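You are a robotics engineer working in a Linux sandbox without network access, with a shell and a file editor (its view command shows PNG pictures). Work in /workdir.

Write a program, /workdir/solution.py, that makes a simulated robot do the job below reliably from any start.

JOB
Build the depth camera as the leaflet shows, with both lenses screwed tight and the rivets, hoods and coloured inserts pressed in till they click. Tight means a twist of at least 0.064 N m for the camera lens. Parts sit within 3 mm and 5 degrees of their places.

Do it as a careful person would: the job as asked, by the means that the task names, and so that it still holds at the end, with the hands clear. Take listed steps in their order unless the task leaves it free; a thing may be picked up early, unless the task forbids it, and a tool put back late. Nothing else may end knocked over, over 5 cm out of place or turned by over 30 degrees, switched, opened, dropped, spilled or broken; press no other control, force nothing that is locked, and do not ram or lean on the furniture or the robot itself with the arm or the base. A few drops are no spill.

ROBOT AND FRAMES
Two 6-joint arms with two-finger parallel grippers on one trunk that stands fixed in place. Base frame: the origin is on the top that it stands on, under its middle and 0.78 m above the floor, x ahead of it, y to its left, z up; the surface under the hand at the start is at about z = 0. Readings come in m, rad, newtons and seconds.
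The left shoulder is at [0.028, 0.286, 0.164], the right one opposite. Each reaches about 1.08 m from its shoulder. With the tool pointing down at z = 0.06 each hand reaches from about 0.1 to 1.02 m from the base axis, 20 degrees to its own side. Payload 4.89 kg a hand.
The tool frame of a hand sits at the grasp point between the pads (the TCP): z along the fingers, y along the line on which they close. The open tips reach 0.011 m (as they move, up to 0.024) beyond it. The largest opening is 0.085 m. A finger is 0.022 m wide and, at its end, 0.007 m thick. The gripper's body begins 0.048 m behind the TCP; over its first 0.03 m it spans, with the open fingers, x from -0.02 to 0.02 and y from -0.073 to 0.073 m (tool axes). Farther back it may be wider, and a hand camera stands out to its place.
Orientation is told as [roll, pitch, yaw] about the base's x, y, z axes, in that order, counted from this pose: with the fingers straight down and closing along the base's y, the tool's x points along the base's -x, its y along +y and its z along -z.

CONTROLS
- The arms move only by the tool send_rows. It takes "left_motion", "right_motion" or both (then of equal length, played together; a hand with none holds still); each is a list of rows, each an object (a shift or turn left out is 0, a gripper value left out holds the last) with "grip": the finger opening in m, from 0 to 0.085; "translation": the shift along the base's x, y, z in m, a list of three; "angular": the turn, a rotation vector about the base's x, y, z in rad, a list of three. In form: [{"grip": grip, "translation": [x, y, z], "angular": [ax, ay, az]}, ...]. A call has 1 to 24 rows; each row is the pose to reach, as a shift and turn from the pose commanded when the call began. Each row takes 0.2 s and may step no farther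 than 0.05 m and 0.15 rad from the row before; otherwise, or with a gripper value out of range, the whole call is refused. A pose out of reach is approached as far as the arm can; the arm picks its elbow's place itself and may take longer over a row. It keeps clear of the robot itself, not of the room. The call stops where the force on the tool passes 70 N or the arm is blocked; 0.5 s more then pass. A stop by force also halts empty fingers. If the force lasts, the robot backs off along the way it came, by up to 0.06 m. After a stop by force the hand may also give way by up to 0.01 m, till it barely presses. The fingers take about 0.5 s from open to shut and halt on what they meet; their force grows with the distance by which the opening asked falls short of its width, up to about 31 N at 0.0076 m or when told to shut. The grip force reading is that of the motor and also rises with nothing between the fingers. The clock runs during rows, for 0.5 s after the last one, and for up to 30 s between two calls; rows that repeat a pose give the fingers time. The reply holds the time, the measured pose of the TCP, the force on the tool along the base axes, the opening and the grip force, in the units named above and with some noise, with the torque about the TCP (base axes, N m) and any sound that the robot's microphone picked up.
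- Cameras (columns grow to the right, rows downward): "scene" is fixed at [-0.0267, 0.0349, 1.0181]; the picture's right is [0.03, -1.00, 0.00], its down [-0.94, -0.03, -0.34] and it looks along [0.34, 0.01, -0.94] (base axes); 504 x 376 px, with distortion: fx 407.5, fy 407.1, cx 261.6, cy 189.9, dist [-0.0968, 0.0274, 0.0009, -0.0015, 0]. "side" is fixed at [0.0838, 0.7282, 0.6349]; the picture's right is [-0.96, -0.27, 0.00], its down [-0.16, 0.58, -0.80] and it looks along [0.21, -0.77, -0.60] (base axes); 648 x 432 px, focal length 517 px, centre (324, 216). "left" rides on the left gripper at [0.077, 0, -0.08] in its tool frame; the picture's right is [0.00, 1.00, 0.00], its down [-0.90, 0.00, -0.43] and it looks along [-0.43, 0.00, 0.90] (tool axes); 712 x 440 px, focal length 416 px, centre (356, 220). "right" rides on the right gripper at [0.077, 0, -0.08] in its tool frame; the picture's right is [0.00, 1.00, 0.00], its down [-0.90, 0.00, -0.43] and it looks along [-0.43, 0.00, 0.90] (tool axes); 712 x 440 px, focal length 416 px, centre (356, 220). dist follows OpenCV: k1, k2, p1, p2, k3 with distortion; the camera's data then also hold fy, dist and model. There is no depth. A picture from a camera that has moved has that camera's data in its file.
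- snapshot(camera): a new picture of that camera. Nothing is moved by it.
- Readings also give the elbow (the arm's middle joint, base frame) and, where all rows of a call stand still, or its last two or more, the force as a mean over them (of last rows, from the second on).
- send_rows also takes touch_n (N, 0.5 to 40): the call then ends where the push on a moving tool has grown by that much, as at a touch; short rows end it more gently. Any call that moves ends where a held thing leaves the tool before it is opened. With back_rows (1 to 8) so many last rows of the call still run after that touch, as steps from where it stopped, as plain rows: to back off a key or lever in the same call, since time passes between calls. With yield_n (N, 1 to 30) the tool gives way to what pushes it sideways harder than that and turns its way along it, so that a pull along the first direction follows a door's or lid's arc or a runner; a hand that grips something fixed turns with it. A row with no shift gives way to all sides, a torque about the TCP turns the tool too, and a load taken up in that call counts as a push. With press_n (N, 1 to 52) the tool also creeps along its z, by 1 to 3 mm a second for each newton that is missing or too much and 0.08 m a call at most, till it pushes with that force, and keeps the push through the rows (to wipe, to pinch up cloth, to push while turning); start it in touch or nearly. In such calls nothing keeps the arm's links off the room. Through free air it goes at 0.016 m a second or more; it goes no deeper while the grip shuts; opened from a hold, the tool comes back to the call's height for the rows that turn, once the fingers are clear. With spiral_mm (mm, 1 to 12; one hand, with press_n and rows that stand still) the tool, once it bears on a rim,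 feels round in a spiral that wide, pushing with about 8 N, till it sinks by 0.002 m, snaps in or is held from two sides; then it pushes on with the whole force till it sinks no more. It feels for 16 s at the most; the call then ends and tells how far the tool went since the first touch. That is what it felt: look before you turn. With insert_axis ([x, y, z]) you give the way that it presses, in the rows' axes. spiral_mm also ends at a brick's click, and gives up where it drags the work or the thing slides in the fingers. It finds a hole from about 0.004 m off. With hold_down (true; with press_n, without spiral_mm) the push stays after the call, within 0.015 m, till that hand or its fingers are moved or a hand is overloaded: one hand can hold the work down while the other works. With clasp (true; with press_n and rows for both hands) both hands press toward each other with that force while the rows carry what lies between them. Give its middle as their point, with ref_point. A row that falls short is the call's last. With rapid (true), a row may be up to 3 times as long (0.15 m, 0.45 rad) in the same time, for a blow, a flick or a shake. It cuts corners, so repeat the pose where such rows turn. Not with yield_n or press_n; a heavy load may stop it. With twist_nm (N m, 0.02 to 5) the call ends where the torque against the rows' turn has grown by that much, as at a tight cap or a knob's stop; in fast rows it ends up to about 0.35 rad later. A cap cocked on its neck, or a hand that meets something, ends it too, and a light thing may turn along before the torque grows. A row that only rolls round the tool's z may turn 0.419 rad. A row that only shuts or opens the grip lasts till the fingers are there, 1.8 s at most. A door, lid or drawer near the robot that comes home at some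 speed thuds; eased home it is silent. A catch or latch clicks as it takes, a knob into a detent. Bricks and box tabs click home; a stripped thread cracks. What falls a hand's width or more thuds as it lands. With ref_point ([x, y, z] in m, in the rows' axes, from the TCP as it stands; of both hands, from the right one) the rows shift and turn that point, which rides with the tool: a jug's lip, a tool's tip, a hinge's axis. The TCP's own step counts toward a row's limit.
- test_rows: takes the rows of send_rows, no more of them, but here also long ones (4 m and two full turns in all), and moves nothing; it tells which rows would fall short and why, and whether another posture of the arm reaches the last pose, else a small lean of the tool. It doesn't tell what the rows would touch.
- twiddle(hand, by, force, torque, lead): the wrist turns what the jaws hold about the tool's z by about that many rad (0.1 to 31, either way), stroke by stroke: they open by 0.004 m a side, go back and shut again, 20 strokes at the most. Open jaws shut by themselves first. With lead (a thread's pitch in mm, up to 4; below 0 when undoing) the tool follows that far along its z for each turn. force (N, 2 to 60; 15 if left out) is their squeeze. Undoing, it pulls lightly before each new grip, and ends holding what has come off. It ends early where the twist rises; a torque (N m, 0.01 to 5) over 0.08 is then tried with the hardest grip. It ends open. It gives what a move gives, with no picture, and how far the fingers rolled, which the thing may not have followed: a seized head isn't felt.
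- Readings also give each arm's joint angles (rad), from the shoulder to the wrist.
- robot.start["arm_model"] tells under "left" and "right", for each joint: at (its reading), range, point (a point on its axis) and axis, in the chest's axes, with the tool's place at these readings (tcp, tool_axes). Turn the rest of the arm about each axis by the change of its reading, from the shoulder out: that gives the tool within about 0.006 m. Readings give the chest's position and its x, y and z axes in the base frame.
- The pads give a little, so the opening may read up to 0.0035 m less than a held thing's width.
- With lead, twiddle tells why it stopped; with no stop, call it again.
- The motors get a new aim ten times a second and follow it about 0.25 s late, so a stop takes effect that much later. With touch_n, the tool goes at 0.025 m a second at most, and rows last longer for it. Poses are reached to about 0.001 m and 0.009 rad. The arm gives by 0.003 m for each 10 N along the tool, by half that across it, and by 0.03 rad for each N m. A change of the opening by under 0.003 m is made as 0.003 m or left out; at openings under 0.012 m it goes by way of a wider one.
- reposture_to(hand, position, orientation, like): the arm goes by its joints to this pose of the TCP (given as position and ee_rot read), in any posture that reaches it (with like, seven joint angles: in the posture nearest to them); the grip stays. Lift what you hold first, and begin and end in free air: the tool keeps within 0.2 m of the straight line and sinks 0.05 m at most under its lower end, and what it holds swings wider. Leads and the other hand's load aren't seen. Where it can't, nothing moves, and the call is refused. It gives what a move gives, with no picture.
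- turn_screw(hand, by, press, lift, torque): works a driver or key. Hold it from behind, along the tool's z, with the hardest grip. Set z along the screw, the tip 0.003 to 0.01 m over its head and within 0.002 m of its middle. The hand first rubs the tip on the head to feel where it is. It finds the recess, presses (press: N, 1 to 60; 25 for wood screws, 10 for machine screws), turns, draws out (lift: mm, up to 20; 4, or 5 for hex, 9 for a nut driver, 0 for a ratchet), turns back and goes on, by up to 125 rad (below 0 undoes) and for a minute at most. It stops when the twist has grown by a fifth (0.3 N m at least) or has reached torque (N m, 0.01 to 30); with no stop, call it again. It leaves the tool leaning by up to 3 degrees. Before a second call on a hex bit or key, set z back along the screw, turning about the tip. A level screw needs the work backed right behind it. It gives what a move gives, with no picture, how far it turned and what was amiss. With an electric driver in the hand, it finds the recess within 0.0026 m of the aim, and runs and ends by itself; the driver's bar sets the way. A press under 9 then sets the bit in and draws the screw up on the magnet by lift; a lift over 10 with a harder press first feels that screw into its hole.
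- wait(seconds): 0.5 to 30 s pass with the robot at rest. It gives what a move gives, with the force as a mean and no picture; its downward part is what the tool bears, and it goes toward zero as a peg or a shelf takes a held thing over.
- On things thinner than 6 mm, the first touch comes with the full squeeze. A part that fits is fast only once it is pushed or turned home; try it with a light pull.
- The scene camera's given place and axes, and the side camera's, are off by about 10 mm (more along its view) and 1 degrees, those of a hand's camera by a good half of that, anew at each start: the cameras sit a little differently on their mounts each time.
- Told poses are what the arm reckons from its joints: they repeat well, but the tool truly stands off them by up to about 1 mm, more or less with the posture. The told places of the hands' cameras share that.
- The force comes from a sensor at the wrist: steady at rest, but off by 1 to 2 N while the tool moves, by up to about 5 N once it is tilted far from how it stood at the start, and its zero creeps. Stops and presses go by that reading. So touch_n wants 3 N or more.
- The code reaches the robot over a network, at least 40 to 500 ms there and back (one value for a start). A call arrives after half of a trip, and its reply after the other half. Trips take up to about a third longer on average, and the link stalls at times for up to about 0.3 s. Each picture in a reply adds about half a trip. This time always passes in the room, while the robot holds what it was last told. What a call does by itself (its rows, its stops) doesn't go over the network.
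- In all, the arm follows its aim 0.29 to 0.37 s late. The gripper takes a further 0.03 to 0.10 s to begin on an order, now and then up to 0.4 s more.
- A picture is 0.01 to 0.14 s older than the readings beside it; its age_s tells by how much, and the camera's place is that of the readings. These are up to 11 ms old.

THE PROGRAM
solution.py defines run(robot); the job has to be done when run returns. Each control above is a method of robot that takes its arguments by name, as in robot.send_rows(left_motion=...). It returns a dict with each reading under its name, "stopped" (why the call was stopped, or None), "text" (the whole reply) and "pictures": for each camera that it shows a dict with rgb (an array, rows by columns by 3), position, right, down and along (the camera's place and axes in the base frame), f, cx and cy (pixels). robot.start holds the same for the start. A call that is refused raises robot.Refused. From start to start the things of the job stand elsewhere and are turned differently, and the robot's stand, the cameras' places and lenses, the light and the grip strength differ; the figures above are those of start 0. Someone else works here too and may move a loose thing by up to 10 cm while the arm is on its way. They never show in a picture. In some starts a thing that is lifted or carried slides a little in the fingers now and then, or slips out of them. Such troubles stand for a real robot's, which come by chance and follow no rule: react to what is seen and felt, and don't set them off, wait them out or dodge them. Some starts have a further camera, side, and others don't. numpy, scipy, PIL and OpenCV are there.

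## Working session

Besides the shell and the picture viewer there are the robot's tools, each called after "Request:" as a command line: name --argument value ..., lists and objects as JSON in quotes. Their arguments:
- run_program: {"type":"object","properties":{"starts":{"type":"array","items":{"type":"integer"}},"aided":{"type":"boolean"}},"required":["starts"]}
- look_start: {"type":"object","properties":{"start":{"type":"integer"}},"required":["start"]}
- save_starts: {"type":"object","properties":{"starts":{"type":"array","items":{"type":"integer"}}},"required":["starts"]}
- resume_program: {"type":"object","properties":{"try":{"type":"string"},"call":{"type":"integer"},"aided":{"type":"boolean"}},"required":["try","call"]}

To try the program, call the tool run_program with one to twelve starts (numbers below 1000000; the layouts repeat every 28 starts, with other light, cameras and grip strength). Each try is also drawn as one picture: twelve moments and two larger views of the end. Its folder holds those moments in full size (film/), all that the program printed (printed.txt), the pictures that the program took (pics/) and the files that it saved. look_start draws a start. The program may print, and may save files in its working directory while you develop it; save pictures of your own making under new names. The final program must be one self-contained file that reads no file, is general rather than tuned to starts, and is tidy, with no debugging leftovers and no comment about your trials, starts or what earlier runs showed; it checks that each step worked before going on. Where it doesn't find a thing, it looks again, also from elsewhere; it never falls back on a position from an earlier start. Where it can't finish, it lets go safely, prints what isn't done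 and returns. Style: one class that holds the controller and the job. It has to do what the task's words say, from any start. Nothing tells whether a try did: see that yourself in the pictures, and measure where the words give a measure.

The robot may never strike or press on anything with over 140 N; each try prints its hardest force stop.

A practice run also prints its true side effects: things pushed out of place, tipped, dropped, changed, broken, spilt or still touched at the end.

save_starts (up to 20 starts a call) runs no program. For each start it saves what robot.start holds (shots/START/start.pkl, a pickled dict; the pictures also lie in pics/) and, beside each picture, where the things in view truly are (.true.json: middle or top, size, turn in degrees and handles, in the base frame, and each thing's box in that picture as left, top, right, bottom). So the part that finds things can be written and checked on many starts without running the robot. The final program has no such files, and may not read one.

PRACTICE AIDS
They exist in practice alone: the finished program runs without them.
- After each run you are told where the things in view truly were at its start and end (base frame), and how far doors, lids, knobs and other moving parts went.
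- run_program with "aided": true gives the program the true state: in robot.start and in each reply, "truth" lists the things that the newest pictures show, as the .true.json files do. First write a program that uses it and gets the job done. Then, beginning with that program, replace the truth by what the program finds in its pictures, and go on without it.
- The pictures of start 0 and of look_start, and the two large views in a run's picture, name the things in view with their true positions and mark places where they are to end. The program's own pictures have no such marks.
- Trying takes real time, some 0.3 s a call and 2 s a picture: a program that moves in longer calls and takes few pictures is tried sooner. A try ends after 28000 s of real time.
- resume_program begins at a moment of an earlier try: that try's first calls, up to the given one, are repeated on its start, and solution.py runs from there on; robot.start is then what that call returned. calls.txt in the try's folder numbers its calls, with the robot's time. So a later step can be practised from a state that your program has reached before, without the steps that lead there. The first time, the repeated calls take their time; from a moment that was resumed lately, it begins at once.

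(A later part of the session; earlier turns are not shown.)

```bash
cd /workdir && sed -n 1,440p src/m_class.py
```

```text
# ---------------------------------------------------------------- the controller and the job

class Setback(Exception):
    """A move or a step that did not come off."""


def other(hand):
    return HANDS[1 - HANDS.index(hand)]


class CameraBuilder:
    def __init__(self, robot):
        self.robot = robot
        self.reading = robot.start
        self.aim = {hand: self.tool(hand) for hand in HANDS}        # the pose last commanded
        self.mount = {hand: CAMERA_MOUNT for hand in HANDS}         # the camera's pose in the tool's axes
        self.cast = {hand: np.zeros(3) for hand in HANDS}           # the camera's colour cast
        self.held = {hand: None for hand in HANDS}
        self.clicks = 0
        self.parts = [Record(model=model, at=None, lost=True, flat=True, seat=None, ready=False) for model, _, _ in STEPS]
        self.seats = [Record(model=model, at=pose((x * MM, 0, z * MM)), part=None, done=False) for model, x, z in STEPS]
        self.mat = None
        self.floors = joined([])                                    # fixed things on which parts may lie
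        self.leaflet = joined([])
        self.keep_out = joined([])
        self.far_side = 0.6
        self.random = np.random.default_rng(0)

    # ------------------------------------------------------------ state

    def tool(self, hand):
        turn = Rotation.from_euler("xyz", self.reading[hand + "_ee_rot"]).as_rotvec()
        return pose(self.reading[hand + "_position"], turn) @ POINTING_DOWN

    def joints(self, hand):
        return np.delete(self.reading[hand + "_joint angles"], 2)

    def opening(self, hand):
        return float(np.clip(self.reading[hand + "_gripper_width"], 0, 0.085))

    def force(self, hand):
        return np.array(self.reading[hand + "_force"])

    def standing(self):
        """The parts that are in the assembly, or on the table at known places."""
        return [part for part in self.parts if (part.seat or not part.lost) and part not in self.held.values()]

    def things(self, *but):
        return joined([solids(part.model.pieces, part.at) for part in self.standing() if part not in but])

    def obstacles(self, *but):
        return joined([self.floors, self.leaflet, self.keep_out, self.things(*but)])

    def supports(self, model):
        """The solids on which a part of this kind may lie."""
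        small = [part for part in self.parts if model in LONG_PARTS or part.model in SMALL_PARTS]
        return joined([self.floors, self.things(*small)])

    def assembly(self):
        return [part for part in self.parts if part.seat]

    def host(self, model=None):
        """The long part of the assembly that takes a part of this kind, or else the one that is uppermost."""
        long = [part for part in self.assembly() if part.model in LONG_PARTS and part.model is not model]
        return long[0] if model in LONG_PARTS else long[-1]

    def place_of(self, seat):
        host = self.host(seat.model)
        return host.at @ inverse(host.seat.at) @ seat.at

    def move_assembly(self, host, at):
        change = at @ inverse(host.at)
        for part in self.assembly():
            part.at, part.lost = change @ part.at, False

    def hand_balls(self, hand, opening=None):
        """Balls that fill out the gripper and what it holds."""
        balls = gripper_balls(self.opening(hand) if opening is None else opening)
        part = self.held[hand]
        if part is None:
            return balls
        points = apply(part.in_hand, part.model.points[::len(part.model.points) // 60 + 1])
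        return np.vstack([balls, np.column_stack([points, np.zeros(len(points))])])

    def room(self, hand, joints, balls, bodies, other_joints=None):
        """For each posture: the gap to the solids and the table; negative where the robot is in its own way."""
        joints = np.reshape(joints, (-1, 6))
        gaps = np.full(len(joints), -1.0)
        valid = np.flatnonzero(((joints > JOINT_LOW) & (joints < JOINT_HIGH)).all(1))
        if not len(valid):
            return gaps
        centres, radii, links = arm_balls(hand, joints[valid], balls)
        other_joints = self.joints(other(hand)) if other_joints is None else other_joints
        other_centres, other_radii, other_links = arm_balls(other(hand), other_joints, self.hand_balls(other(hand)))
        far, near, moving = links >= 6, links <= 2, links > 1
        arm, other_arm = radii > 0.02, other_radii > 0.02
        own = np.minimum.reduce([
            ball_gaps(centres[:, far], radii[far], centres[:, near], radii[near]) - 0.028,
            ball_gaps(centres[:, arm], radii[arm], other_centres[0], other_radii) - 0.028,
            ball_gaps(centres, radii, other_centres[0, other_arm], other_radii[other_arm]) - 0.028])
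        centres, radii = centres[:, moving], radii[moving]
        flat = centres.reshape(-1, 3)
        low = np.flatnonzero(centres[..., 2] - radii < 0.33)
        each = np.minimum.reduce([centres[..., 2], self.far_side - centres[..., 0], SIDE_ROOM - np.abs(centres[..., 1])]) - radii
        if len(low) and len(bodies):
            each.flat[low] = np.minimum(each.flat[low], distances(bodies, flat[low]).min(1) - radii[low % len(radii)])
        trunk = (distances(TRUNK, flat).min(1).reshape(each.shape) - radii).min(1) - 0.008
        gaps[valid] = np.where(np.minimum(own, trunk) > 0, each.min(1), -1.0)
        return gaps

    # ------------------------------------------------------------ moves

    def command(self, hand, rows, **options):
        """Sends one call of rows; tells why it stopped, or None."""
        try:
            self.reading = self.robot.send_rows(**{hand + "_motion": rows}, **options)
        except self.robot.Refused as refusal:
            raise Setback("a move was refused: %s" % refusal) from refusal
        self.clicks += bool(re.search("snap|click", str(self.reading.get("heard"))))
        stopped = self.reading["stopped"] or ("out of reach" if "out of reach" in self.reading["text"] else None)
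        if stopped or "press_n" in options:
            self.aim[hand] = self.tool(hand)
        if self.held[hand] and "left the tool" in str(stopped):
            self.lose(hand)
        return stopped

    def send(self, hand, poses, grip=None, **options):
        """Takes the tool through these poses; tells why it stopped on the way, or None."""
        poses = list(poses)
        while poses:
            start, rows = self.aim[hand], []
            while poses and len(rows) < 24 and (not rows or np.linalg.norm(rows[-1]["angular"]) < 2.5):
                at = poses.pop(0)
                rows.append({"translation": (at[:3, 3] - start[:3, 3]).tolist(), "angular": turn_between(start, at).tolist()})
                if grip is not None:
                    rows[-1]["grip"] = float(np.clip(grip, 0, 0.085))
            stopped = self.command(hand, rows, **options)
            if stopped:
                return stopped
            if "press_n" not in options:
                self.aim[hand] = at
        return None

    def grip(self, hand, opening):
        self.command(hand, [{"grip": float(np.clip(opening, 0, 0.085))}])

    def glide(self, hand, target, step=0.02, **options):
        return self.send(hand, straight(self.aim[hand], target, step) + [target], **options)

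    def nudge(self, hand, shift, step=0.02, **options):
        return self.glide(hand, shifted(self.aim[hand], shift), step, **options)

    def back_off(self, hand, shift, step=0.012):
        """Leaves a contact. In free air the tool stands where it is commanded to, whatever pressed on it before."""
        self.nudge(hand, shift, step)
        self.aim[hand] = self.tool(hand)

    def settle(self, hand, target, tip, axis=UP, tolerance=0.00025):
        """Brings a point that rides with the tool onto the line along an axis through its place at the target.

        The arm leaves out steps of under half a millimetre, so it steps aside and comes back.
        """
        for attempt in range(8):
            error = apply(target, tip) - apply(self.tool(hand), tip)
            error -= (error @ axis) * axis
            twist = turn_between(self.tool(hand), target)
            if np.linalg.norm(error) < tolerance * (1 + attempt / 8) and np.linalg.norm(twist) < 0.004 * (1 + attempt / 4):
                return
            gain = 1 if np.linalg.norm(error) > MM else 0.5
            aim = shifted(turned(self.aim[hand], apply(self.aim[hand], tip), 0.7 * twist), gain * error)
            aside = shifted(aim, 0.002 * np.sign(error) * (np.abs(error) > tolerance / 2))
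            self.send(hand, [aside, aside, aim])

    def lower(self, hand, depth, force=4):
        """Lowers the tool by this much at most, till it touches with this force."""
        unloaded = self.force(hand)
        self.nudge(hand, -depth * UP, 0.0015, touch_n=force)
        self.ease(hand, unloaded)

    def ease(self, hand, unloaded):
        """Takes most of the push off the tool."""
        push = self.force(hand) - unloaded
        if np.linalg.norm(push) > 4:
            self.nudge(hand, 0.8 * push * GIVE)

    def route(self, hand, target, margin=0.025):
        """Tool poses that lead to the target clear of everything, or None."""
        start, balls, bodies = self.aim[hand], self.hand_balls(hand), self.obstacles()
        first, last = self.joints(hand), joints_for(hand, target)[0]
        at_ends = self.room(hand, [first, last], balls, bodies)
        if at_ends[1] < 0:
            return None

        def clear(poses):
            joints = np.vstack([first, joints_for(hand, poses)])
            if np.isnan(joints).any() or np.abs(np.diff(joints, axis=0)).max() > 0.5:
                return False
            joints = (joints[:-1, None] + np.array([1, 2, 3])[:, None] / 3 * np.diff(joints, axis=0)[:, None]).reshape(-1, 6)
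            places = arm_links(hand, joints)[0][:, :3, 3]
            away = np.linalg.norm(places[:, None] - [start[:3, 3], target[:3, 3]], axis=2)
            wanted = np.minimum(margin, (np.maximum(at_ends, -0.004) - 0.002 + 0.2 * away).min(1))
            gaps = self.room(hand, joints, balls, bodies)
            return ((gaps > wanted) | ((at_ends[0] == -1) & (away[:, 0] < 0.05))).all()

        def ways():
            if np.linalg.norm(target[:3, 3] - start[:3, 3]) < 0.15 and np.abs(last - first).max() < 1:
                yield straight(start, target, 0.03)
            yield sweep(hand, first, last)
            for rises in sorted(itertools.product((0, 0.04, 0.09, 0.16, 0.28), repeat=2), key=sum)[1:]:
                up, over = shifted(start, rises[0] * UP), shifted(target, rises[1] * UP)
                ends = joints_for(hand, [up, over])
                if not np.isnan(ends).any():
                    yield straight(start, up) + [up] + sweep(hand, *ends) + [over] + straight(over, target)
            vias = (first + last) / 2 + np.random.default_rng(0).normal(0, 1, (400, 6)) * [0.5, 0.4, 0.5, 0.5, 0.3, 0.6]
            vias = vias[self.room(hand, vias, balls, bodies) > 2 * margin]
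            for via in sorted(vias, key=lambda via: np.linalg.norm(via - first) + np.linalg.norm(via - last))[:40]:
                for rise in (0.0, 0.07):
                    up, over = shifted(start, rise * UP), shifted(target, rise * UP)
                    ends = joints_for(hand, [up, over])
                    if not np.isnan(ends).any():
                        there = sweep(hand, ends[0], via)
                        yield straight(start, up) + there + there[-1:] + sweep(hand, via, ends[1]) + straight(over, target)

        return next((poses for poses in ways() if clear(poses)), None)

    def travel(self, hand, target, grip=None):
        poses = self.route(hand, target)
        if poses is None:
            raise Setback("no clear way for the %s hand" % hand)
        stopped = self.send(hand, poses + [target] * 2, grip)
        self.check_grip(hand)
        if stopped:
            raise Setback("the %s hand stopped on its way: %s" % (hand, stopped))

    def withdraw(self, hand):
        """Draws a hand back toward the robot, just above the height of the leaflet."""
        x, _, z = self.aim[hand][:3, 3]
        self.nudge(hand, max(0, LEAFLET_TOP + 0.032 - z) * UP)
        self.nudge(hand, [min(0, 0.33 - x), 0, 0], 0.035)

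    def park(self, hand, swing=0.0):
        posture = PARKED + [swing, 0, 0, 0, 0, 0]
        if np.abs(self.joints(hand) - posture).max() > 0.1:
            self.travel(hand, arm_links(hand, posture)[0][0])

    # ------------------------------------------------------------ looking

    def look(self, hand):
        view = make_view(self.robot.snapshot(camera=hand)["pictures"][hand], hand, self.tool(hand), self.mount[hand])
        view.cast, view.mat = self.cast[hand], self.mat
        view.blockers = joined([TRUNK, self.leaflet] + [arm_solids(one, self.joints(one), self.opening(one)) for one in HANDS])
        return view

    def look_past(self, hand):
        """A view in which what the hands hold counts as being in the way."""
        return behind(self.look(hand), joined([solids(part.model.pieces, self.tool(one) @ part.in_hand)
                                               for one, part in self.held.items() if part]))

    def look_from(self, hand, choices, look=None):
        """A view from the first tool pose of each choice that the hand can take."""
        views = []
        for tools in choices:
            gaps = self.room(hand, joints_for(hand, tools), self.hand_balls(hand), self.obstacles())
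            way = next(filter(None, (self.route(hand, tool) for tool, gap in zip(tools, gaps) if gap > 0.015)), None)
            if way:
                self.send(hand, way + way[-1:] * 2)
                views.append((look or self.look_past)(hand))
                self.check_grip(hand)
        return views

    def vantages(self, hand, spots, far, count=250):
        """Free tool poses from which the camera looks at these spots: each with how well and whence it sees them."""
        picture = self.robot.start["pictures"][hand]
        field = np.array([picture["cx"], picture["cy"]]) / picture["f"] * 0.88
        tools = [aiming(tool_down(UP, self.random.uniform(-np.pi, np.pi), self.random.uniform(-0.2, 0.35)),
                        (self.random.choice(spots) + self.random.choice(spots)) / 2, far * self.random.uniform(0.9, 1.15))
                 for _ in range(count)]
        postures, bodies = joints_for(hand, tools), self.obstacles()
        gaps = self.room(hand, postures, self.hand_balls(hand), bodies, PARKED)
        screens = joined([TRUNK, arm_solids(other(hand), PARKED, 0.085), bodies[bodies[:, 2] > 0.1]])
        for k in np.flatnonzero(gaps > 0.03):
            camera = tools[k] @ CAMERA_MOUNT
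            local = apply(inverse(camera), spots)
            sight = unit(camera[:3, 3] - spots)
            seen = (np.abs(local[:, :2]) < field * local[:, 2:]).all(1)
            seen &= ~hidden(joined([screens, arm_solids(hand, postures[k], self.opening(hand))]), spots, camera[:3, 3])
            worth = np.minimum(1, far / np.linalg.norm(local, axis=1)) * np.interp(sight[:, 2], [0.45, 0.7, 0.96, 1], [0, 1, 1, 0.5])
            ease = 1 - 0.07 * abs(postures[k, 5]) - 0.8 * max(0, MIRROR[hand][1] * camera[1, 3])
            yield Record(hand=hand, tool=tools[k], joints=postures[k], sight=sight, worth=seen * worth, ease=ease)

    def scan(self, hands, spots, far, sides, most):
        """Takes pictures, this many at most, that show each of the spots from so many sides."""
        offers = [offer for hand in hands for offer in self.vantages(hand, spots, far)]
        wanted, chosen, views = np.full(len(spots), float(sides)), [], []
        while offers and len(chosen) < most:
            gains = [np.minimum(offer.worth, wanted) @ wanted * offer.ease for offer in offers]
            if max(gains) < 0.02 * len(spots):
                break
            chosen.append(offers.pop(int(np.argmax(gains))))
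            wanted = np.maximum(wanted - chosen[-1].worth, 0)
            for offer in offers:
                offer.worth = offer.worth * np.minimum(1, np.linalg.norm(offer.sight - chosen[-1].sight, axis=1) / 0.45)
        while chosen:
            costs = [np.abs(offer.joints - self.joints(offer.hand)).max() + 9 * hands.index(offer.hand) for offer in chosen]
            offer = chosen.pop(int(np.argmin(costs)))
            self.park(other(offer.hand))
            views += self.look_from(offer.hand, [[offer.tool]])
        return views

    def close_views(self, hand, tool, point, far):
        """Views of a point from both sides of a tool pose's line of sight, and along it."""
        views = self.look_from(hand, [[aiming(tool, point, far + back) @ pose((0, aside * far, 0)) for back in (0, 0.03, 0.07, 0.12)]
                                      for aside in (-0.33, 0.33, 0)])
        return views if len(views) > 1 else self.scan([hand], point[None], far + 0.06, 2, 2) + views

    def overview(self):
        """Finds the mat, the leaflet and the circuit board roughly, from high above; tells the board's pose."""
        views = []
        for swing in (0.0, -0.25, 0.2):
            for hand in HANDS:
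                self.park(hand, swing)
            views += [self.look(hand) for hand in HANDS]
            mat = find_mat(views)
            for view in views if mat is not None else ():
                grid = grid_on(mat, 0.3, 0.11, 0.01)
                tones = sample(view.tone, project(view, grid))[in_sight(view, grid) > 0.5]
                if len(tones) > 100:
                    view.cast = self.cast[view.hand] = np.median(tones - tones[:, 1:2], 0) - WOOD
            boards = oblongs(views, BOARD, Record(at=mat, half=MAT_AREA), RISER_TOP, 1) if mat is not None else []
            if boards:
                self.furnish(mat, views)
                self.floors = solids([box(900, 500, 0, 50)], mat)
                return boards[0]
        raise Setback("the mat with the circuit board is not in sight")

    def furnish(self, mat, views):
        """Notes the mat and the leaflet. The hands stay high over whatever else stands beyond the mat."""
        self.mat, self.far_side = mat, mat[0, 3] + 0.29
        self.leaflet = solids([box(424, 10, -6, 306, 0, 5)], find_leaflet(views, mat).at)
        self.keep_out = solids([box(1400, 300, 0, 110, 0, 345)], mat)

    def calibrate(self, hand, board):
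        """Finds how the hand's camera sits on its mount from views of the circuit board."""
        views = self.scan([hand], grid_on(board, 0.1, 0.025, 0.05).reshape(-1, 3), 0.24, 5, 5)
        found = mount_from_board(views, board) if len(views) > 2 else None
        if not found or found.share < 0.65:
            raise Setback("the %s camera does not make out the circuit board" % hand)
        self.mount[hand] = inverse(views[0].tool) @ views[0].camera
        return [behind(view, joined([])) for view in views], found.at

    def prepare(self):
        """Calibrates the cameras and finds all that is on the table."""
        board, views = self.overview(), []
        for hand in HANDS:
            seen, board = self.calibrate(hand, board)
            views += seen
        area = Record(at=self.mat, half=MAT_AREA)
        views += self.scan(HANDS[::-1], grid_on(shifted(self.mat, 0.015 * UP), 0.38, 0.18, 0.04).reshape(-1, 3), 0.36, 3, 9)
        mat = search(MAT, self.mat, views, grid_on(pose(), 0.02, 0.02, 0.002).reshape(-1, 3), np.linspace(-0.05, 0.05, 11)).at
        self.furnish(mat, views)
        for view in views:
            view.mat = mat
        holder = best_of(fit(HOLDER, at, nearest_views(views, at[:3, 3], 6), (6, 4, 2, 1), slack=LEVEL)
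                         for at in oblongs(views, HOLDER, area, MAT.height, 6))
        self.floors = joined([solids(MAT.pieces, mat), solids(RISERS, shifted(board, (RISER_TOP - board[2, 3]) * UP))]
                             + ([solids(HOLDER.pieces, holder.at)] if holder and holder.share > 0.55 else []))
        self.parts[1].at, self.parts[1].lost = board, False
        self.identify(views, area, toppled=False)

    def identify(self, views, area, toppled=True):
        """Finds lost parts in these views of an area."""
        for host in [part for part in self.assembly() if part.lost]:
            raised = solids([box(2000, 2000, 0, (MAT.height + host.seat.at[2, 3]) / MM)], self.mat)
            found = find_long(host.model, views, area, None, raised, False)
            if found and found.share > 0.45:
                self.move_assembly(host, found.at)
        for kinds in (LONG_PARTS, SMALL_PARTS):
            lost = [part for part in self.parts if part.lost and not part.seat and part.model in kinds]
            known = joined([self.floors[1:], self.things()])
            for found in find_parts([part.model for part in lost], views, area, known, self.supports(kinds[0]), toppled):
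                part = next(part for part in lost if part.lost and part.model is found.model)
                part.at, part.flat, part.lost = found.at, found.flat, False

    def find_on_top(self, part, views):
        """Finds a small part that lies on one of the long parts."""
        known, supports = self.things(), self.supports(part.model)
        points = np.vstack([grid_on(one.at, 0.09, 0.012, 0.0225).reshape(-1, 3) for one in self.standing() if one.model in LONG_PARTS])
        points[:, 2] = ground_under(supports, points) + part.model.size.min() / 2
        fits = filter(None, (find_small(part.model, point, views, known, supports) for point in points))
        found = best_of(one for one in fits if distances(known, apply(one.at, [part.model.middle])).min() > 0.003)
        if found and found.share > 0.55 and found.merit > 3:
            part.at, part.flat, part.lost = found.at, found.flat, False

    def look_for(self, part):
        """Searches for a lost part: around the place where it last was, then all over the table."""
        areas = [(Record(at=self.mat, half=MAT_AREA), 0.33, 10), (Record(at=self.mat, half=(0.56, 0.3)), 0.38, 14)]
        if part.at is not None:
            reach = 0.12 + part.model.radius
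            areas.insert(0, (Record(at=pose((*part.at[:2, 3], 0)), half=(reach, reach)), 0.3, 5))
        for area, far, most in areas:
            spots = grid_on(shifted(area.at, 0.015 * UP), *area.half, 0.04).reshape(-1, 3)
            hands = [hand for hand in HANDS if not self.held[hand]]
            views = self.scan(hands, spots[distances(self.leaflet, spots).min(1) > 0.01], far, 3, most)
            for loose in self.standing():
                near = nearest_views(views, apply(loose.at, loose.model.middle), 4)
                if not loose.seat and len(near) > 2:
                    loose.lost = fit(loose.model, loose.at, near, (3, 2, 1), self.things(loose)).share < 0.38
            if views:
                self.identify(views, area)
            if views and part.lost and part.model in SMALL_PARTS:
                self.find_on_top(part, views)
            if not part.lost:
                return
        part.at = part.at if part.seat else None
        raise Setback("the %s is nowhere to be seen" % part.model.name)

    def inspect(self, hand, part, tool):
        """Measures a loose part from close by, along the way that a tool pose takes to it."""
        model, others, supports = part.model, self.things(part), self.supports(part.model)
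        middle = apply(part.at, model.middle)
        self.park(other(hand))
        self.grip(hand, 0.085)
        views = self.close_views(hand, tool, middle, max(0.16, 2.5 * model.radius))
        if model in LONG_PARTS:
            found = either_way(model, part.at, views, others, supports)
        else:
            same = resting_fit(model, part.at, views, others, supports, (5, 3, 2, 1))
            same.merit *= 1.1 * np.clip(colour_share(same, views) / 0.7, 0.5, 1)
            found = best_of([same, find_small(model, middle, views, others, supports)])
        if found.merit < 2.5 or fit(model, found.at, views[-1:], (2, 1), others, LEVEL).share < 0.4:
            part.lost = True
            raise Setback("the %s is not where it was" % model.name)
        part.flat = found.flat
        part.at = fit(model, found.at, views, (1.5, 1), others, NEARLY_LEVEL).at if found.flat else found.at

    def sight_assembly(self, host, views):
        """Brings the assembly's pose up to date from views of one of its long parts."""
        others = self.things(host)
```

```bash
cd /workdir && sed -n 441,900p src/m_class.py; cat src/z_run.py
```

```text
        at = shifted(host.at, (MAT.height + host.seat.at[2, 3] - host.at[2, 3]) * UP)
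        found = find_near(host.model, at, views, others, NEARLY_LEVEL)
        if found.share < 0.45 or fit(host.model, found.at, views[-1:], (2, 1), others, LEVEL).share < 0.35:
            host.lost = True
            raise Setback("the assembly is not where it was")
        if host.model is BACK:
            others = joined([others, solids(BACK.pieces[:2], found.at)])
            found = fit(POSTS, found.at, views, (2, 1, 1), others, (0.002, 0.002, 0.001, 0.0003, 0.0003, 0.02))
        self.move_assembly(host, found.at)

    # ------------------------------------------------------------ choosing grips and places

    def reachable(self, hand, tools, width, opening, bodies):
        """For each tool pose: how much room the hand has to come in with this opening and close to this width."""
        tools = np.array(tools)
        gaps = self.room(hand, joints_for(hand, tools), gripper_balls(width), bodies, PARKED)
        for depth in (0, 0.025, 0.05):
            free = np.flatnonzero(gaps > 0)
            joints = joints_for(hand, tools[free] @ pose((0, 0, -depth)))
            gaps[free] = np.minimum(gaps[free], self.room(hand, joints, gripper_balls(opening), bodies, PARKED))
        return gaps

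    def effort(self, hand, tools, width, play, bodies):
        """How awkward each tool pose is for a hand; infinite where there is no room for it."""
        tools = np.array(tools)
        gaps = self.reachable(hand, tools, width, min(width + play, 0.085), bodies)
        joints = joints_for(hand, tools)
        costs = (2 * np.arccos(np.clip(-tools[:, 2, 2], -1, 1)) + 0.3 * np.abs(joints[:, 5] - joints[:, 0])
                 + 3 * np.maximum(0, 1 - gaps / 0.005) + 5 * MIRROR[hand][1] * tools[:, 1, 3])
        return np.where(gaps > 0.0008, costs, np.inf)

    def grasps(self, part, grips, hands, purpose):
        """The ways in which these hands can take a part with these grips, the best first."""
        grips = [grip for grip in grips if (part.at @ grip.tool)[2, 2] < -0.6 and grip.width < 0.07]
        found, bodies = [], self.obstacles(part, *(self.assembly() if part.seat else ()))
        for hand, width, play in itertools.product(hands, {grip.width for grip in grips}, (0.014, 0.006)):
            alike = [grip for grip in grips if grip.width == width]
            tools = [part.at @ grip.tool for grip in alike]
            for grip, tool, cost in zip(alike, tools, self.effort(hand, tools, width, play, bodies)):
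                cost += grip.cost + 2 * (play < 0.01) + (len(hands) == 1) * np.linalg.norm(turn_between(self.aim[hand], tool))
                if np.isfinite(cost):
                    found.append(Record(hand=hand, part=part, tool=tool, in_hand=inverse(grip.tool), width=width,
                                        opening=width + play, cost=cost, purpose=purpose))
        return sorted(found, key=lambda grasp: grasp.cost)

    def seating(self, hand, part, in_hand, width, seat):
        """The turn about its axis with which a part so held goes best into a seat, or None."""
        turns, place = turns_of(part.model), self.place_of(seat)
        tools = np.array([place @ turn @ inverse(in_hand) for turn in turns])
        bodies = self.obstacles(part, *(one for one in self.assembly() if one.model in LONG_PARTS))
        costs = self.effort(hand, tools, width, 0.008, bodies) + 3 * np.abs(tools[:, :3, 1] @ place[:3, 0])
        return turns[np.argmin(costs)] if np.isfinite(costs.min()) else None

    def meeting(self, giver, part, in_hand, width):
        """Poses of both tools at which the other hand can take a part from the giver, and its grip; or None."""
        taker, random = other(giver), np.random.default_rng(0)
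        grips = [grip for grip in grips_from_above(part.model, max(part.model.split + 1.5, part.model.tips)) if grip.cost == 0]
        fingers = gripper_solids(inverse(in_hand), width)
        balls = gripper_balls(grips[0].width + 0.014)
        grips = [grip for grip in grips if (distances(fingers, apply(grip.tool, balls[:, :3])).min(1) > balls[:, 3] - MM).all()]
        count = 20000
        places = np.tile(np.eye(4), (count, 1, 1))
        places[:, :3, :3] = Rotation.random(count, random_state=random).as_matrix()
        places[:, :3, 3] = self.mat[:3, 3] * [1, 0.5, 0] + random.uniform([-0.02, -0.15, 0.12], [0.15, 0.15, 0.3], (count, 3))
        picks = random.integers(len(grips), size=count)
        tools = places @ inverse(in_hand), places @ np.array([grip.tool for grip in grips])[picks]
        joints = joints_for(giver, tools[0]), joints_for(taker, tools[1])
        costs = sum(0.4 * np.abs(one[:, 5]) + np.square(one[:, 4] - np.pi / 2) + 2 * np.square(1 + tool[:, 2, 2])
                    for one, tool in zip(joints, tools))
        costs += 8 * places[:, 2, 3] + 2 * np.abs((tools[0][:, :3, 1] * tools[1][:, :3, 1]).sum(1))
        bodies = self.obstacles(part)
        for k in np.argsort(costs)[:150]:
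            way = joints_for(taker, [tools[1][k] @ pose((0, 0, -back)) for back in (0, 0.04, 0.08)])
            out = joints_for(giver, [tools[0][k] @ pose((0, 0, -back)) for back in (0, 0.05)])
            if (self.room(taker, way, balls, bodies, joints[0][k]).min() > 0.025
                    and self.room(giver, out, gripper_balls(width + 0.02), bodies, joints[1][k]).min() > 0.025):
                return tools[0][k], tools[1][k], grips[picks[k]]
        return None

    def to_move(self, part, hands):
        """The best grasp that serves to carry a part elsewhere, or None."""
        grips = grips_from_above(part.model) if part.model in LONG_PARTS else grips_to_move(part.model, part.at)
        return next(iter(self.grasps(part, grips, hands, "move")), None)

    def plan(self, part, seat, hands=HANDS):
        """The next grasp that brings a part nearer to its seat; its purpose is "seat", "hand over" or "move"."""
        model, upright, best = part.model, part.at[2, 2] > 0.8, None
        if upright and (part.flat or model in LONG_PARTS):
            best = next((grasp for grasp in self.grasps(part, grips_from_above(model), hands, "seat")[:40] if model is BACK
                         or self.seating(grasp.hand, part, grasp.in_hand, grasp.width, seat) is not None), None)
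        elif part.flat and model in SMALL_PARTS:
            best = next((grasp for grasp in self.grasps(part, grips_from_below(model), hands, "hand over")[:8]
                         if self.meeting(grasp.hand, part, grasp.in_hand, grasp.width)), None)
        if not best and model in SMALL_PARTS:
            best = self.to_move(part, hands)
        if not best and len(hands) > 1:
            near = [one for one in self.standing() if one is not part and not one.seat]
            near.sort(key=lambda one: distances(solids(one.model.pieces, one.at), part.at[None, :3, 3]).min()
                      + 0.03 * (one.model in LONG_PARTS))
            best = next(filter(None, (self.to_move(one, hands) for one in near[:3])), None)
        return best

    def free_place(self, hand, part):
        """A pose on the mat, well clear of other things, at which a hand can put down what it holds."""
        model = part.model
        rest = levelled(model, POINTING_DOWN @ part.in_hand)
        rest = shifted(rest, -apply(rest, model.middle) * [1, 1, 0])
        rest = shifted(rest, (MAT.height - apply(rest, model.points)[:, 2].min()) * UP)
        spots = grid_on(self.mat, 0.29 - model.radius, 0.09, 0.01).reshape(-1, 3) * [1, 1, 0]
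        if model in LONG_PARTS:
            along = turn_between(rest, self.mat)[2]
            yaws, wish = (along, along + np.pi), self.mat[:3, 3] * [1, 0.3, 0]
        else:
            yaws, wish = np.arange(8) * np.pi / 4, self.aim[hand][:3, 3]
        others = joined([self.floors[1:], self.leaflet, self.things()])
        places, costs = [], []
        for yaw in yaws:
            at = pose(turn=yaw * UP) @ rest
            rim = apply(at, model.points[::len(model.points) // 70 + 1])
            gaps = np.array([distances(others, rim + spot).min() for spot in spots])
            cost = 200 * np.maximum(0, 0.045 - gaps) + 4 * np.linalg.norm((spots - wish) * [2, 1, 0], axis=1)
            best = [k for k in np.argsort(cost)[:12] if gaps[k] > 0.004]
            places += [shifted(at, spots[k]) for k in best]
            costs += list(cost[best])
        if places:
            costs += 0.5 * self.effort(hand, np.array(places) @ inverse(part.in_hand), self.opening(hand), 0.012, self.obstacles()[1:])
        if not places or np.isinf(costs.min()):
            raise Setback("no free place for the " + model.name)
        return places[np.argmin(costs)]

    # ------------------------------------------------------------ handling

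    def lose(self, hand):
        part, self.held[hand] = self.held[hand], None
        part.at, part.lost = self.tool(hand) @ part.in_hand, True
        raise Setback("the %s is not in the fingers" % part.model.name)

    def check_grip(self, hand):
        """Makes sure that the fingers still stand as far apart as the held part is wide."""
        part = self.held[hand]
        if part and not -0.0038 < self.opening(hand) - part.width < 0.005:
            self.lose(hand)

    def close_on(self, hand, part, width):
        """Shuts the fingers on a part, which they centre and square up."""
        in_hand = inverse(self.tool(hand)) @ part.at
        self.grip(hand, 0)
        closing, middle = in_hand[1, :3], apply(in_hand, part.model.middle)
        nearest = np.argmax(np.abs(closing))
        square = closing * ([1, 1, 0] if part.model.symmetry == 0 and nearest < 2 else np.eye(3)[nearest])
        in_hand = turned(in_hand, middle, np.cross(in_hand[:3, :3] @ unit(square), [0, 1, 0]))
        part.in_hand, part.width, part.tries = shifted(in_hand, (0, -middle[1], 0)), width, 0
        self.held[hand] = part
        self.check_grip(hand)

    def check_hold(self, hand, views):
        """Measures in a hand's own views how far the held part has slid down, or a long one has dipped."""
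        part, fingers = self.held[hand], gripper_solids(pose(), self.opening(hand))
        views = [Record(**{**vars(view), "camera": inverse(view.tool) @ view.camera, "blockers": fingers}) for view in views]
        slides = np.arange(-0.5, 9, 0.25)[:, None] * MM * unit(-self.tool(hand)[2, :3] * [1, 0, 1])
        slid = shifted(part.in_hand, slides[np.argmax(edge_scores(part.model, part.in_hand, views, slides))])
        if part.model in LONG_PARTS:
            slid = best_of(fit(part.model, turned(slid, np.zeros(3), (0, dip, 0)), views, (10, 6, 4, 2, 1, 1), slack=IN_PADS)
                           for dip in (0, -0.1, 0.1)).at
        part.in_hand = slid

    def take(self, grasp):
        """Closes the fingers on a part and lifts it."""
        hand, part = grasp.hand, grasp.part
        self.travel(hand, grasp.tool @ pose((0, 0, -0.045)), grasp.opening)
        if not self.glide(hand, grasp.tool @ pose((0, 0, -0.012)), 0.006, touch_n=7):
            self.glide(hand, grasp.tool, 0.003, touch_n=6)
        if np.linalg.norm(self.tool(hand)[:3, 3] - grasp.tool[:3, 3]) > 0.003:
            part.lost = True
            raise Setback("the fingers met something on their way to the " + part.model.name)
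        self.close_on(hand, part, grasp.width)
        part.ready = grasp.purpose == "seat"
        self.back_off(hand, 0.04 * UP)
        self.check_grip(hand)

    def release(self, hand, play):
        part = self.held[hand]
        part.at, self.held[hand] = self.tool(hand) @ part.in_hand, None
        self.grip(hand, self.opening(hand) + play)

    def set_down(self, hand):
        """Puts what a hand holds on a free place of the mat."""
        part = self.held[hand]
        place = self.free_place(hand, part)
        self.travel(hand, shifted(place, 0.02 * UP) @ inverse(part.in_hand))
        self.lower(hand, 0.025)
        self.release(hand, 0.012)
        part.at, part.flat = place, True
        self.back_off(hand, -0.05 * self.aim[hand][:3, 2])

    def hand_over(self, giver):
        """Gives a part that is held by its lower end to the other hand, which takes it from above."""
        part, taker = self.held[giver], other(giver)
        meeting = self.meeting(giver, part, part.in_hand, part.width)
        if not meeting:
            raise Setback("no place to hand over the " + part.model.name)
        offer, _, grip = meeting
        self.travel(giver, offer)
        part.at = self.tool(giver) @ part.in_hand
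        self.grip(taker, grip.width + 0.024)
        ways = [[part.at @ grip.tool @ pose(shift)] for shift in ((0, -0.04, -0.07), (0, 0.04, -0.07), (-0.01, 0, -0.035))]
        views = self.look_from(taker, ways, self.look)
        found = fit(part.model, part.at, views, (10, 6, 4, 2, 1, 1), slack=(0.004, 0.004, 0.004, 0.005, 0.005, 0.005))
        if found.share < 0.35:
            raise Setback("the %s hand does not make out the %s" % (taker, part.model.name))
        target = found.at @ grip.tool
        self.glide(taker, target @ pose((0, 0, -0.018)), 0.008, grip=grip.width + 0.012)
        self.settle(taker, target, np.array([0, 0, 0.02]), target[:3, 2], 0.0004)
        ahead = (target[:3, 3] - self.tool(taker)[:3, 3]) @ target[:3, 2]
        self.glide(taker, self.aim[taker] @ pose((0, 0, ahead)), 0.003, touch_n=5)
        if np.linalg.norm(target[:3, 3] - self.tool(taker)[:3, 3]) > 0.0025:
            raise Setback("the fingers met each other while handing over the " + part.model.name)
        given = Record(model=part.model, at=found.at)
        self.close_on(taker, given, grip.width)
        self.release(giver, 0.016)
        part.in_hand, part.width, part.ready, self.held[taker] = given.in_hand, given.width, True, part
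        self.back_off(giver, -0.05 * self.aim[giver][:3, 2])
        self.check_grip(taker)
        self.park(giver)

    # ------------------------------------------------------------ the steps

    def fetch(self, seat):
        """Gets a part for a seat into a hand, so held that it can be put in; tells the hand."""
        for _ in range(8):
            for hand, part in self.held.items():
                if part:
                    return hand
            parts = [part for part in self.parts if part.model is seat.model and not part.seat]
            missing = [part for part in parts if part.lost and (part.at is not None or all(one.lost for one in parts))]
            if missing:
                self.look_for(missing[0])
            part = max((part for part in parts if not part.lost), key=lambda part: part.flat + part.at[2, 2])
            draft = self.plan(part, seat)
            if not draft:
                raise Setback("the %s cannot be gripped where it lies" % part.model.name)
            self.inspect(draft.hand, draft.part, draft.tool)
            if draft.part is part:
                grasp = self.plan(part, seat, [draft.hand])
            else:
                grasp = self.to_move(draft.part, [draft.hand])
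            if grasp:
                self.take(grasp)
                if grasp.purpose == "hand over":
                    self.hand_over(grasp.hand)
                elif grasp.purpose == "move":
                    self.set_down(grasp.hand)
        raise Setback("no good grip on the " + seat.model.name)

    def put_in(self, hand, seat):
        """Brings the held part into its seat and lets go of it."""
        part, model = self.held[hand], seat.model
        part.tries += 1
        self.park(other(hand))
        turn = self.seating(hand, part, part.in_hand, part.width, seat)
        if turn is None:
            part.tries = np.inf
            raise Setback("the %s cannot be put in as it is held" % model.name)

        def above(height):
            return shifted(self.place_of(seat) @ turn @ inverse(part.in_hand), height * UP)

        def gap():
            return self.tool(hand)[2, 3] - above(0)[2, 3]

        entry, across = model.entry * MM, unit(above(0)[:3, 1] * [1, 1, 0])
        if model in LONG_PARTS:
            ways = [[shifted(above(entry + up), side * aside * across) for up in (0.055, 0.09, 0.14) for aside in (0.11, 0.085)]
                    for side in (-1, 1)]
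        else:
            ways = [[shifted(above(entry + up), aside * across) for up in (0.035, 0.06, 0.09)] for aside in (-0.05, 0.05, 0)]
        views = self.look_from(hand, ways)
        self.sight_assembly(self.host(model), views)
        self.check_hold(hand, views)
        self.travel(hand, above(entry + 0.015))
        self.glide(hand, above(entry + 0.004), 0.004)
        self.settle(hand, above(0), part.in_hand[:3, 3])
        unloaded, seat.clicks = self.force(hand), self.clicks
        allowed = {BOARD: 0.005, LENS: 0.0055}.get(model, 0.0022)
        for force in (4, 8, 11):
            if gap() > allowed:
                self.lower(hand, gap() + 0.003, force)
        if gap() > allowed:
            self.command(hand, [{}] * 3, press_n=9, spiral_mm=3 + part.tries, insert_axis=[0, 0, -1])
            self.ease(hand, unloaded)
        self.check_grip(hand)
        if gap() > allowed:
            self.back_off(hand, (entry + 0.02 - gap()) * UP, 0.005)
            raise Setback("the %s does not go in" % model.name)
        self.release(hand, 0.009)
        part.at, part.seat, seat.part = self.place_of(seat) @ turn, seat, part
        self.back_off(hand, (model.height + 0.02) * UP)

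    def hand_for(self, seat):
        """The hand that is at a seat, or else the one on its side."""
        return min(HANDS, key=lambda hand: np.linalg.norm(self.aim[hand][:3, 3] - seat.part.at[:3, 3]))

    def confirm(self, seat):
        """Makes sure by sight that a part sits in its seat."""
        part, model, hand = seat.part, seat.model, self.hand_for(seat)
        self.park(other(hand))
        self.grip(hand, 0.085)
        middle = apply(part.at, model.middle)
        tool = self.aim[hand] if np.linalg.norm(self.aim[hand][:3, 3] - middle) < 0.2 else tool_down(middle)
        views = self.close_views(hand, tool, middle, max(0.16, 2.3 * model.radius))
        if model in LONG_PARTS:
            found = find_near(model, part.at, views, self.things(part), FREE)
            found = best_of(fit(model, found.at @ pose(turn=half * UP), views, (2, 1), self.things(part)) for half in (0, np.pi))
            rises = apply(found.at, [[x, y, 0] for x in (-0.1, 0.1) for y in (-0.02, 0.02)])[:, 2] - MAT.height - seat.at[2, 3]
            seated = rises.max() < 0.0035 and (model is BACK or angle_between(found.at[:3, 0], part.at[:3, 0]) < 0.5)
        else:
            self.sight_assembly(self.host(), views)
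            found = best_of(fit(model, shifted(part.at, up * UP), views, (4, 2, 1, 1), self.things(part), IN_SEAT)
                            for up in (0, 0.003, model.entry * MM))
            off = found.at[:3, 3] - part.at[:3, 3]
            seated = np.abs(off[:2]).max() < 0.0025 and off[2] < (0.0058 if model is LENS else 0.0022)
        if found.share < 0.4 or not seated:
            part.at, part.flat, part.seat, seat.part = found.at, False, None, None
            raise Setback("the %s does not sit in its place" % model.name)
        if model in LONG_PARTS:
            self.move_assembly(part, levelled(model, found.at))

    def press_home(self, seat):
        """Presses on a part with the fingertips till it clicks."""
        part, hand = seat.part, self.hand_for(seat)
        opening = 0.026 if seat.model is HOOD else 0.0
        top = apply(part.at, [0, 0, seat.model.height + tip_reach(opening)])
        tools = [tool_down(top, yaw) for yaw in np.arange(24) * np.pi / 12]
        costs = self.effort(hand, tools, opening, 0, self.obstacles(*self.assembly()))
        costs += [2 * abs(tool[:3, 1] @ self.host().at[:3, 0]) + np.linalg.norm(turn_between(self.aim[hand], tool)) for tool in tools]
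        tool = tools[np.argmin(costs)]
        self.travel(hand, shifted(tool, 0.02 * UP), opening)
        self.glide(hand, shifted(tool, 0.005 * UP), 0.005)
        self.settle(hand, tool, np.zeros(3), tolerance=0.0005)
        if self.nudge(hand, -0.009 * UP, 0.001, touch_n=3):
            for force in (18, 34, 50, 52):
                self.command(hand, [{}] * 8, press_n=force)
                if self.clicks > seat.clicks:
                    break
        self.back_off(hand, 0.06 * UP)
        if self.clicks == seat.clicks:
            raise Setback("the %s does not click" % seat.model.name)
        part.at = shifted(part.at, -MM * UP)

    def screw_home(self, seat):
        """Turns a lens clockwise, stroke by stroke, till it is tight."""
        hand, axis = self.hand_for(seat), self.place_of(seat)[:3, 3]
        height = axis[2] + LENS.tips * MM + tip_reach(LENS.size[1])
        yaws = np.arange(-80, 81) * TURN_STEP
        tools = [tool_down((*axis[:2], height), -yaw) for yaw in yaws]
        rolls = np.abs(joints_for(hand, tools)[:, 5] - joints_for(hand, tools[80])[0, 0])
        room = self.reachable(hand, tools, LENS.size[1], LENS.size[1] + 0.01, self.obstacles(*self.assembly())) > 0.01
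        strokes = [(start, count) for count in (23, 18, 12) for start in range(len(tools) - count)
                   if room[start:start + count + 1].all() and np.abs(np.diff(rolls[start:start + count + 1])).max() < 0.3]
        if not strokes:
            raise Setback("no room to turn the camera lens")
        start, count = min(strokes, key=lambda stroke: rolls[stroke[0]:stroke[0] + stroke[1] + 1].max() - stroke[1])
        self.travel(hand, shifted(tools[start], 0.03 * UP), LENS.size[1] + 0.012)
        rise, snug = 0.003, False
        for _ in range(500 // count):
            target = shifted(tools[start], rise * UP)
            self.aim[hand] = self.tool(hand)
            self.glide(hand, target, 0.006)
            self.settle(hand, target, np.zeros(3), tolerance=0.0004)
            untwisted, unloaded = self.reading[hand + "_moment"][2], self.force(hand)
            self.grip(hand, 0)
            if abs(self.opening(hand) - LENS.size[1]) > 0.004:
                raise Setback("the camera lens is not between the fingers")
            step, rows, options = (0.04, 1, {}) if snug else (TURN_STEP, count, {"twist_nm": 0.045})
            for _ in range(25 if snug else 1):
                stopped = self.command(hand, [{"angular": [0, 0, -step * (k + 1)]} for k in range(rows)] + [
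                    {"angular": [0, 0, -step * rows]}], press_n=5, **options)
                twist = self.reading[hand + "_moment"][2] - untwisted
                if twist > TIGHT:
                    break
            self.ease(hand, unloaded)
            self.grip(hand, LENS.size[1] + 0.01)
            if twist > TIGHT:
                return self.back_off(hand, 0.05 * UP)
            snug = twist > 0.045 or bool(stopped) and not snug
            rise = max(0.0, rise - count * TURN_STEP / (2 * np.pi) * MM)
        raise Setback("the camera lens does not get tight")

    def fill(self, seat):
        """Does one step of the leaflet, or what is left of it."""
        for host in [part for part in self.assembly() if part.lost]:
            self.look_for(host)
        if not seat.part:
            hand = self.fetch(seat)
            if seat.model is BACK:
                part = self.held[hand]
                self.set_down(hand)
                part.seat, seat.part = seat, part
            else:
                self.put_in(hand, seat)
        self.confirm(seat)
        if seat.model in (*INSERTS, HOOD):
            self.press_home(seat)
        elif seat.model is LENS:
            self.screw_home(seat)
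        seat.done = True

    def recover(self, keep=True):
        """Frees the hands after a setback. With keep, a part that is still held well stays in its hand."""
        for hand in sorted(HANDS, key=lambda hand: bool(self.held[hand])):
            part = self.held[hand]
            if part and not (keep and part.ready and part.tries < 2):
                self.set_down(hand)
            elif not part and np.abs(self.joints(hand) - PARKED).max() > 0.3:
                self.grip(hand, self.opening(hand) + 0.01)
                self.back_off(hand, -0.05 * self.aim[hand][:3, 2])

    def persist(self, action, tries):
        """Tries an action till it comes off; tells whether it did."""
        for attempt in range(tries):
            try:
                if attempt:
                    self.recover()
                action()
                return True
            except Setback as setback:
                print("Setback:", setback)
        return False

    def build(self):
        for hand in HANDS:
            self.withdraw(hand)
        if self.persist(self.prepare, 3):
            all(self.persist(lambda: self.fill(seat), 10) for seat in self.seats)
        if not all(seat.done for seat in self.seats):
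            self.persist(lambda: self.recover(keep=False), 3)
        for hand in HANDS:
            self.persist(lambda: self.park(hand), 2)
        left = [seat.model.name for seat in self.seats if not seat.done]
        print("Not done: " + ", ".join(left) if left else "The depth camera is built.")


def run(robot):
    CameraBuilder(robot).build()
```

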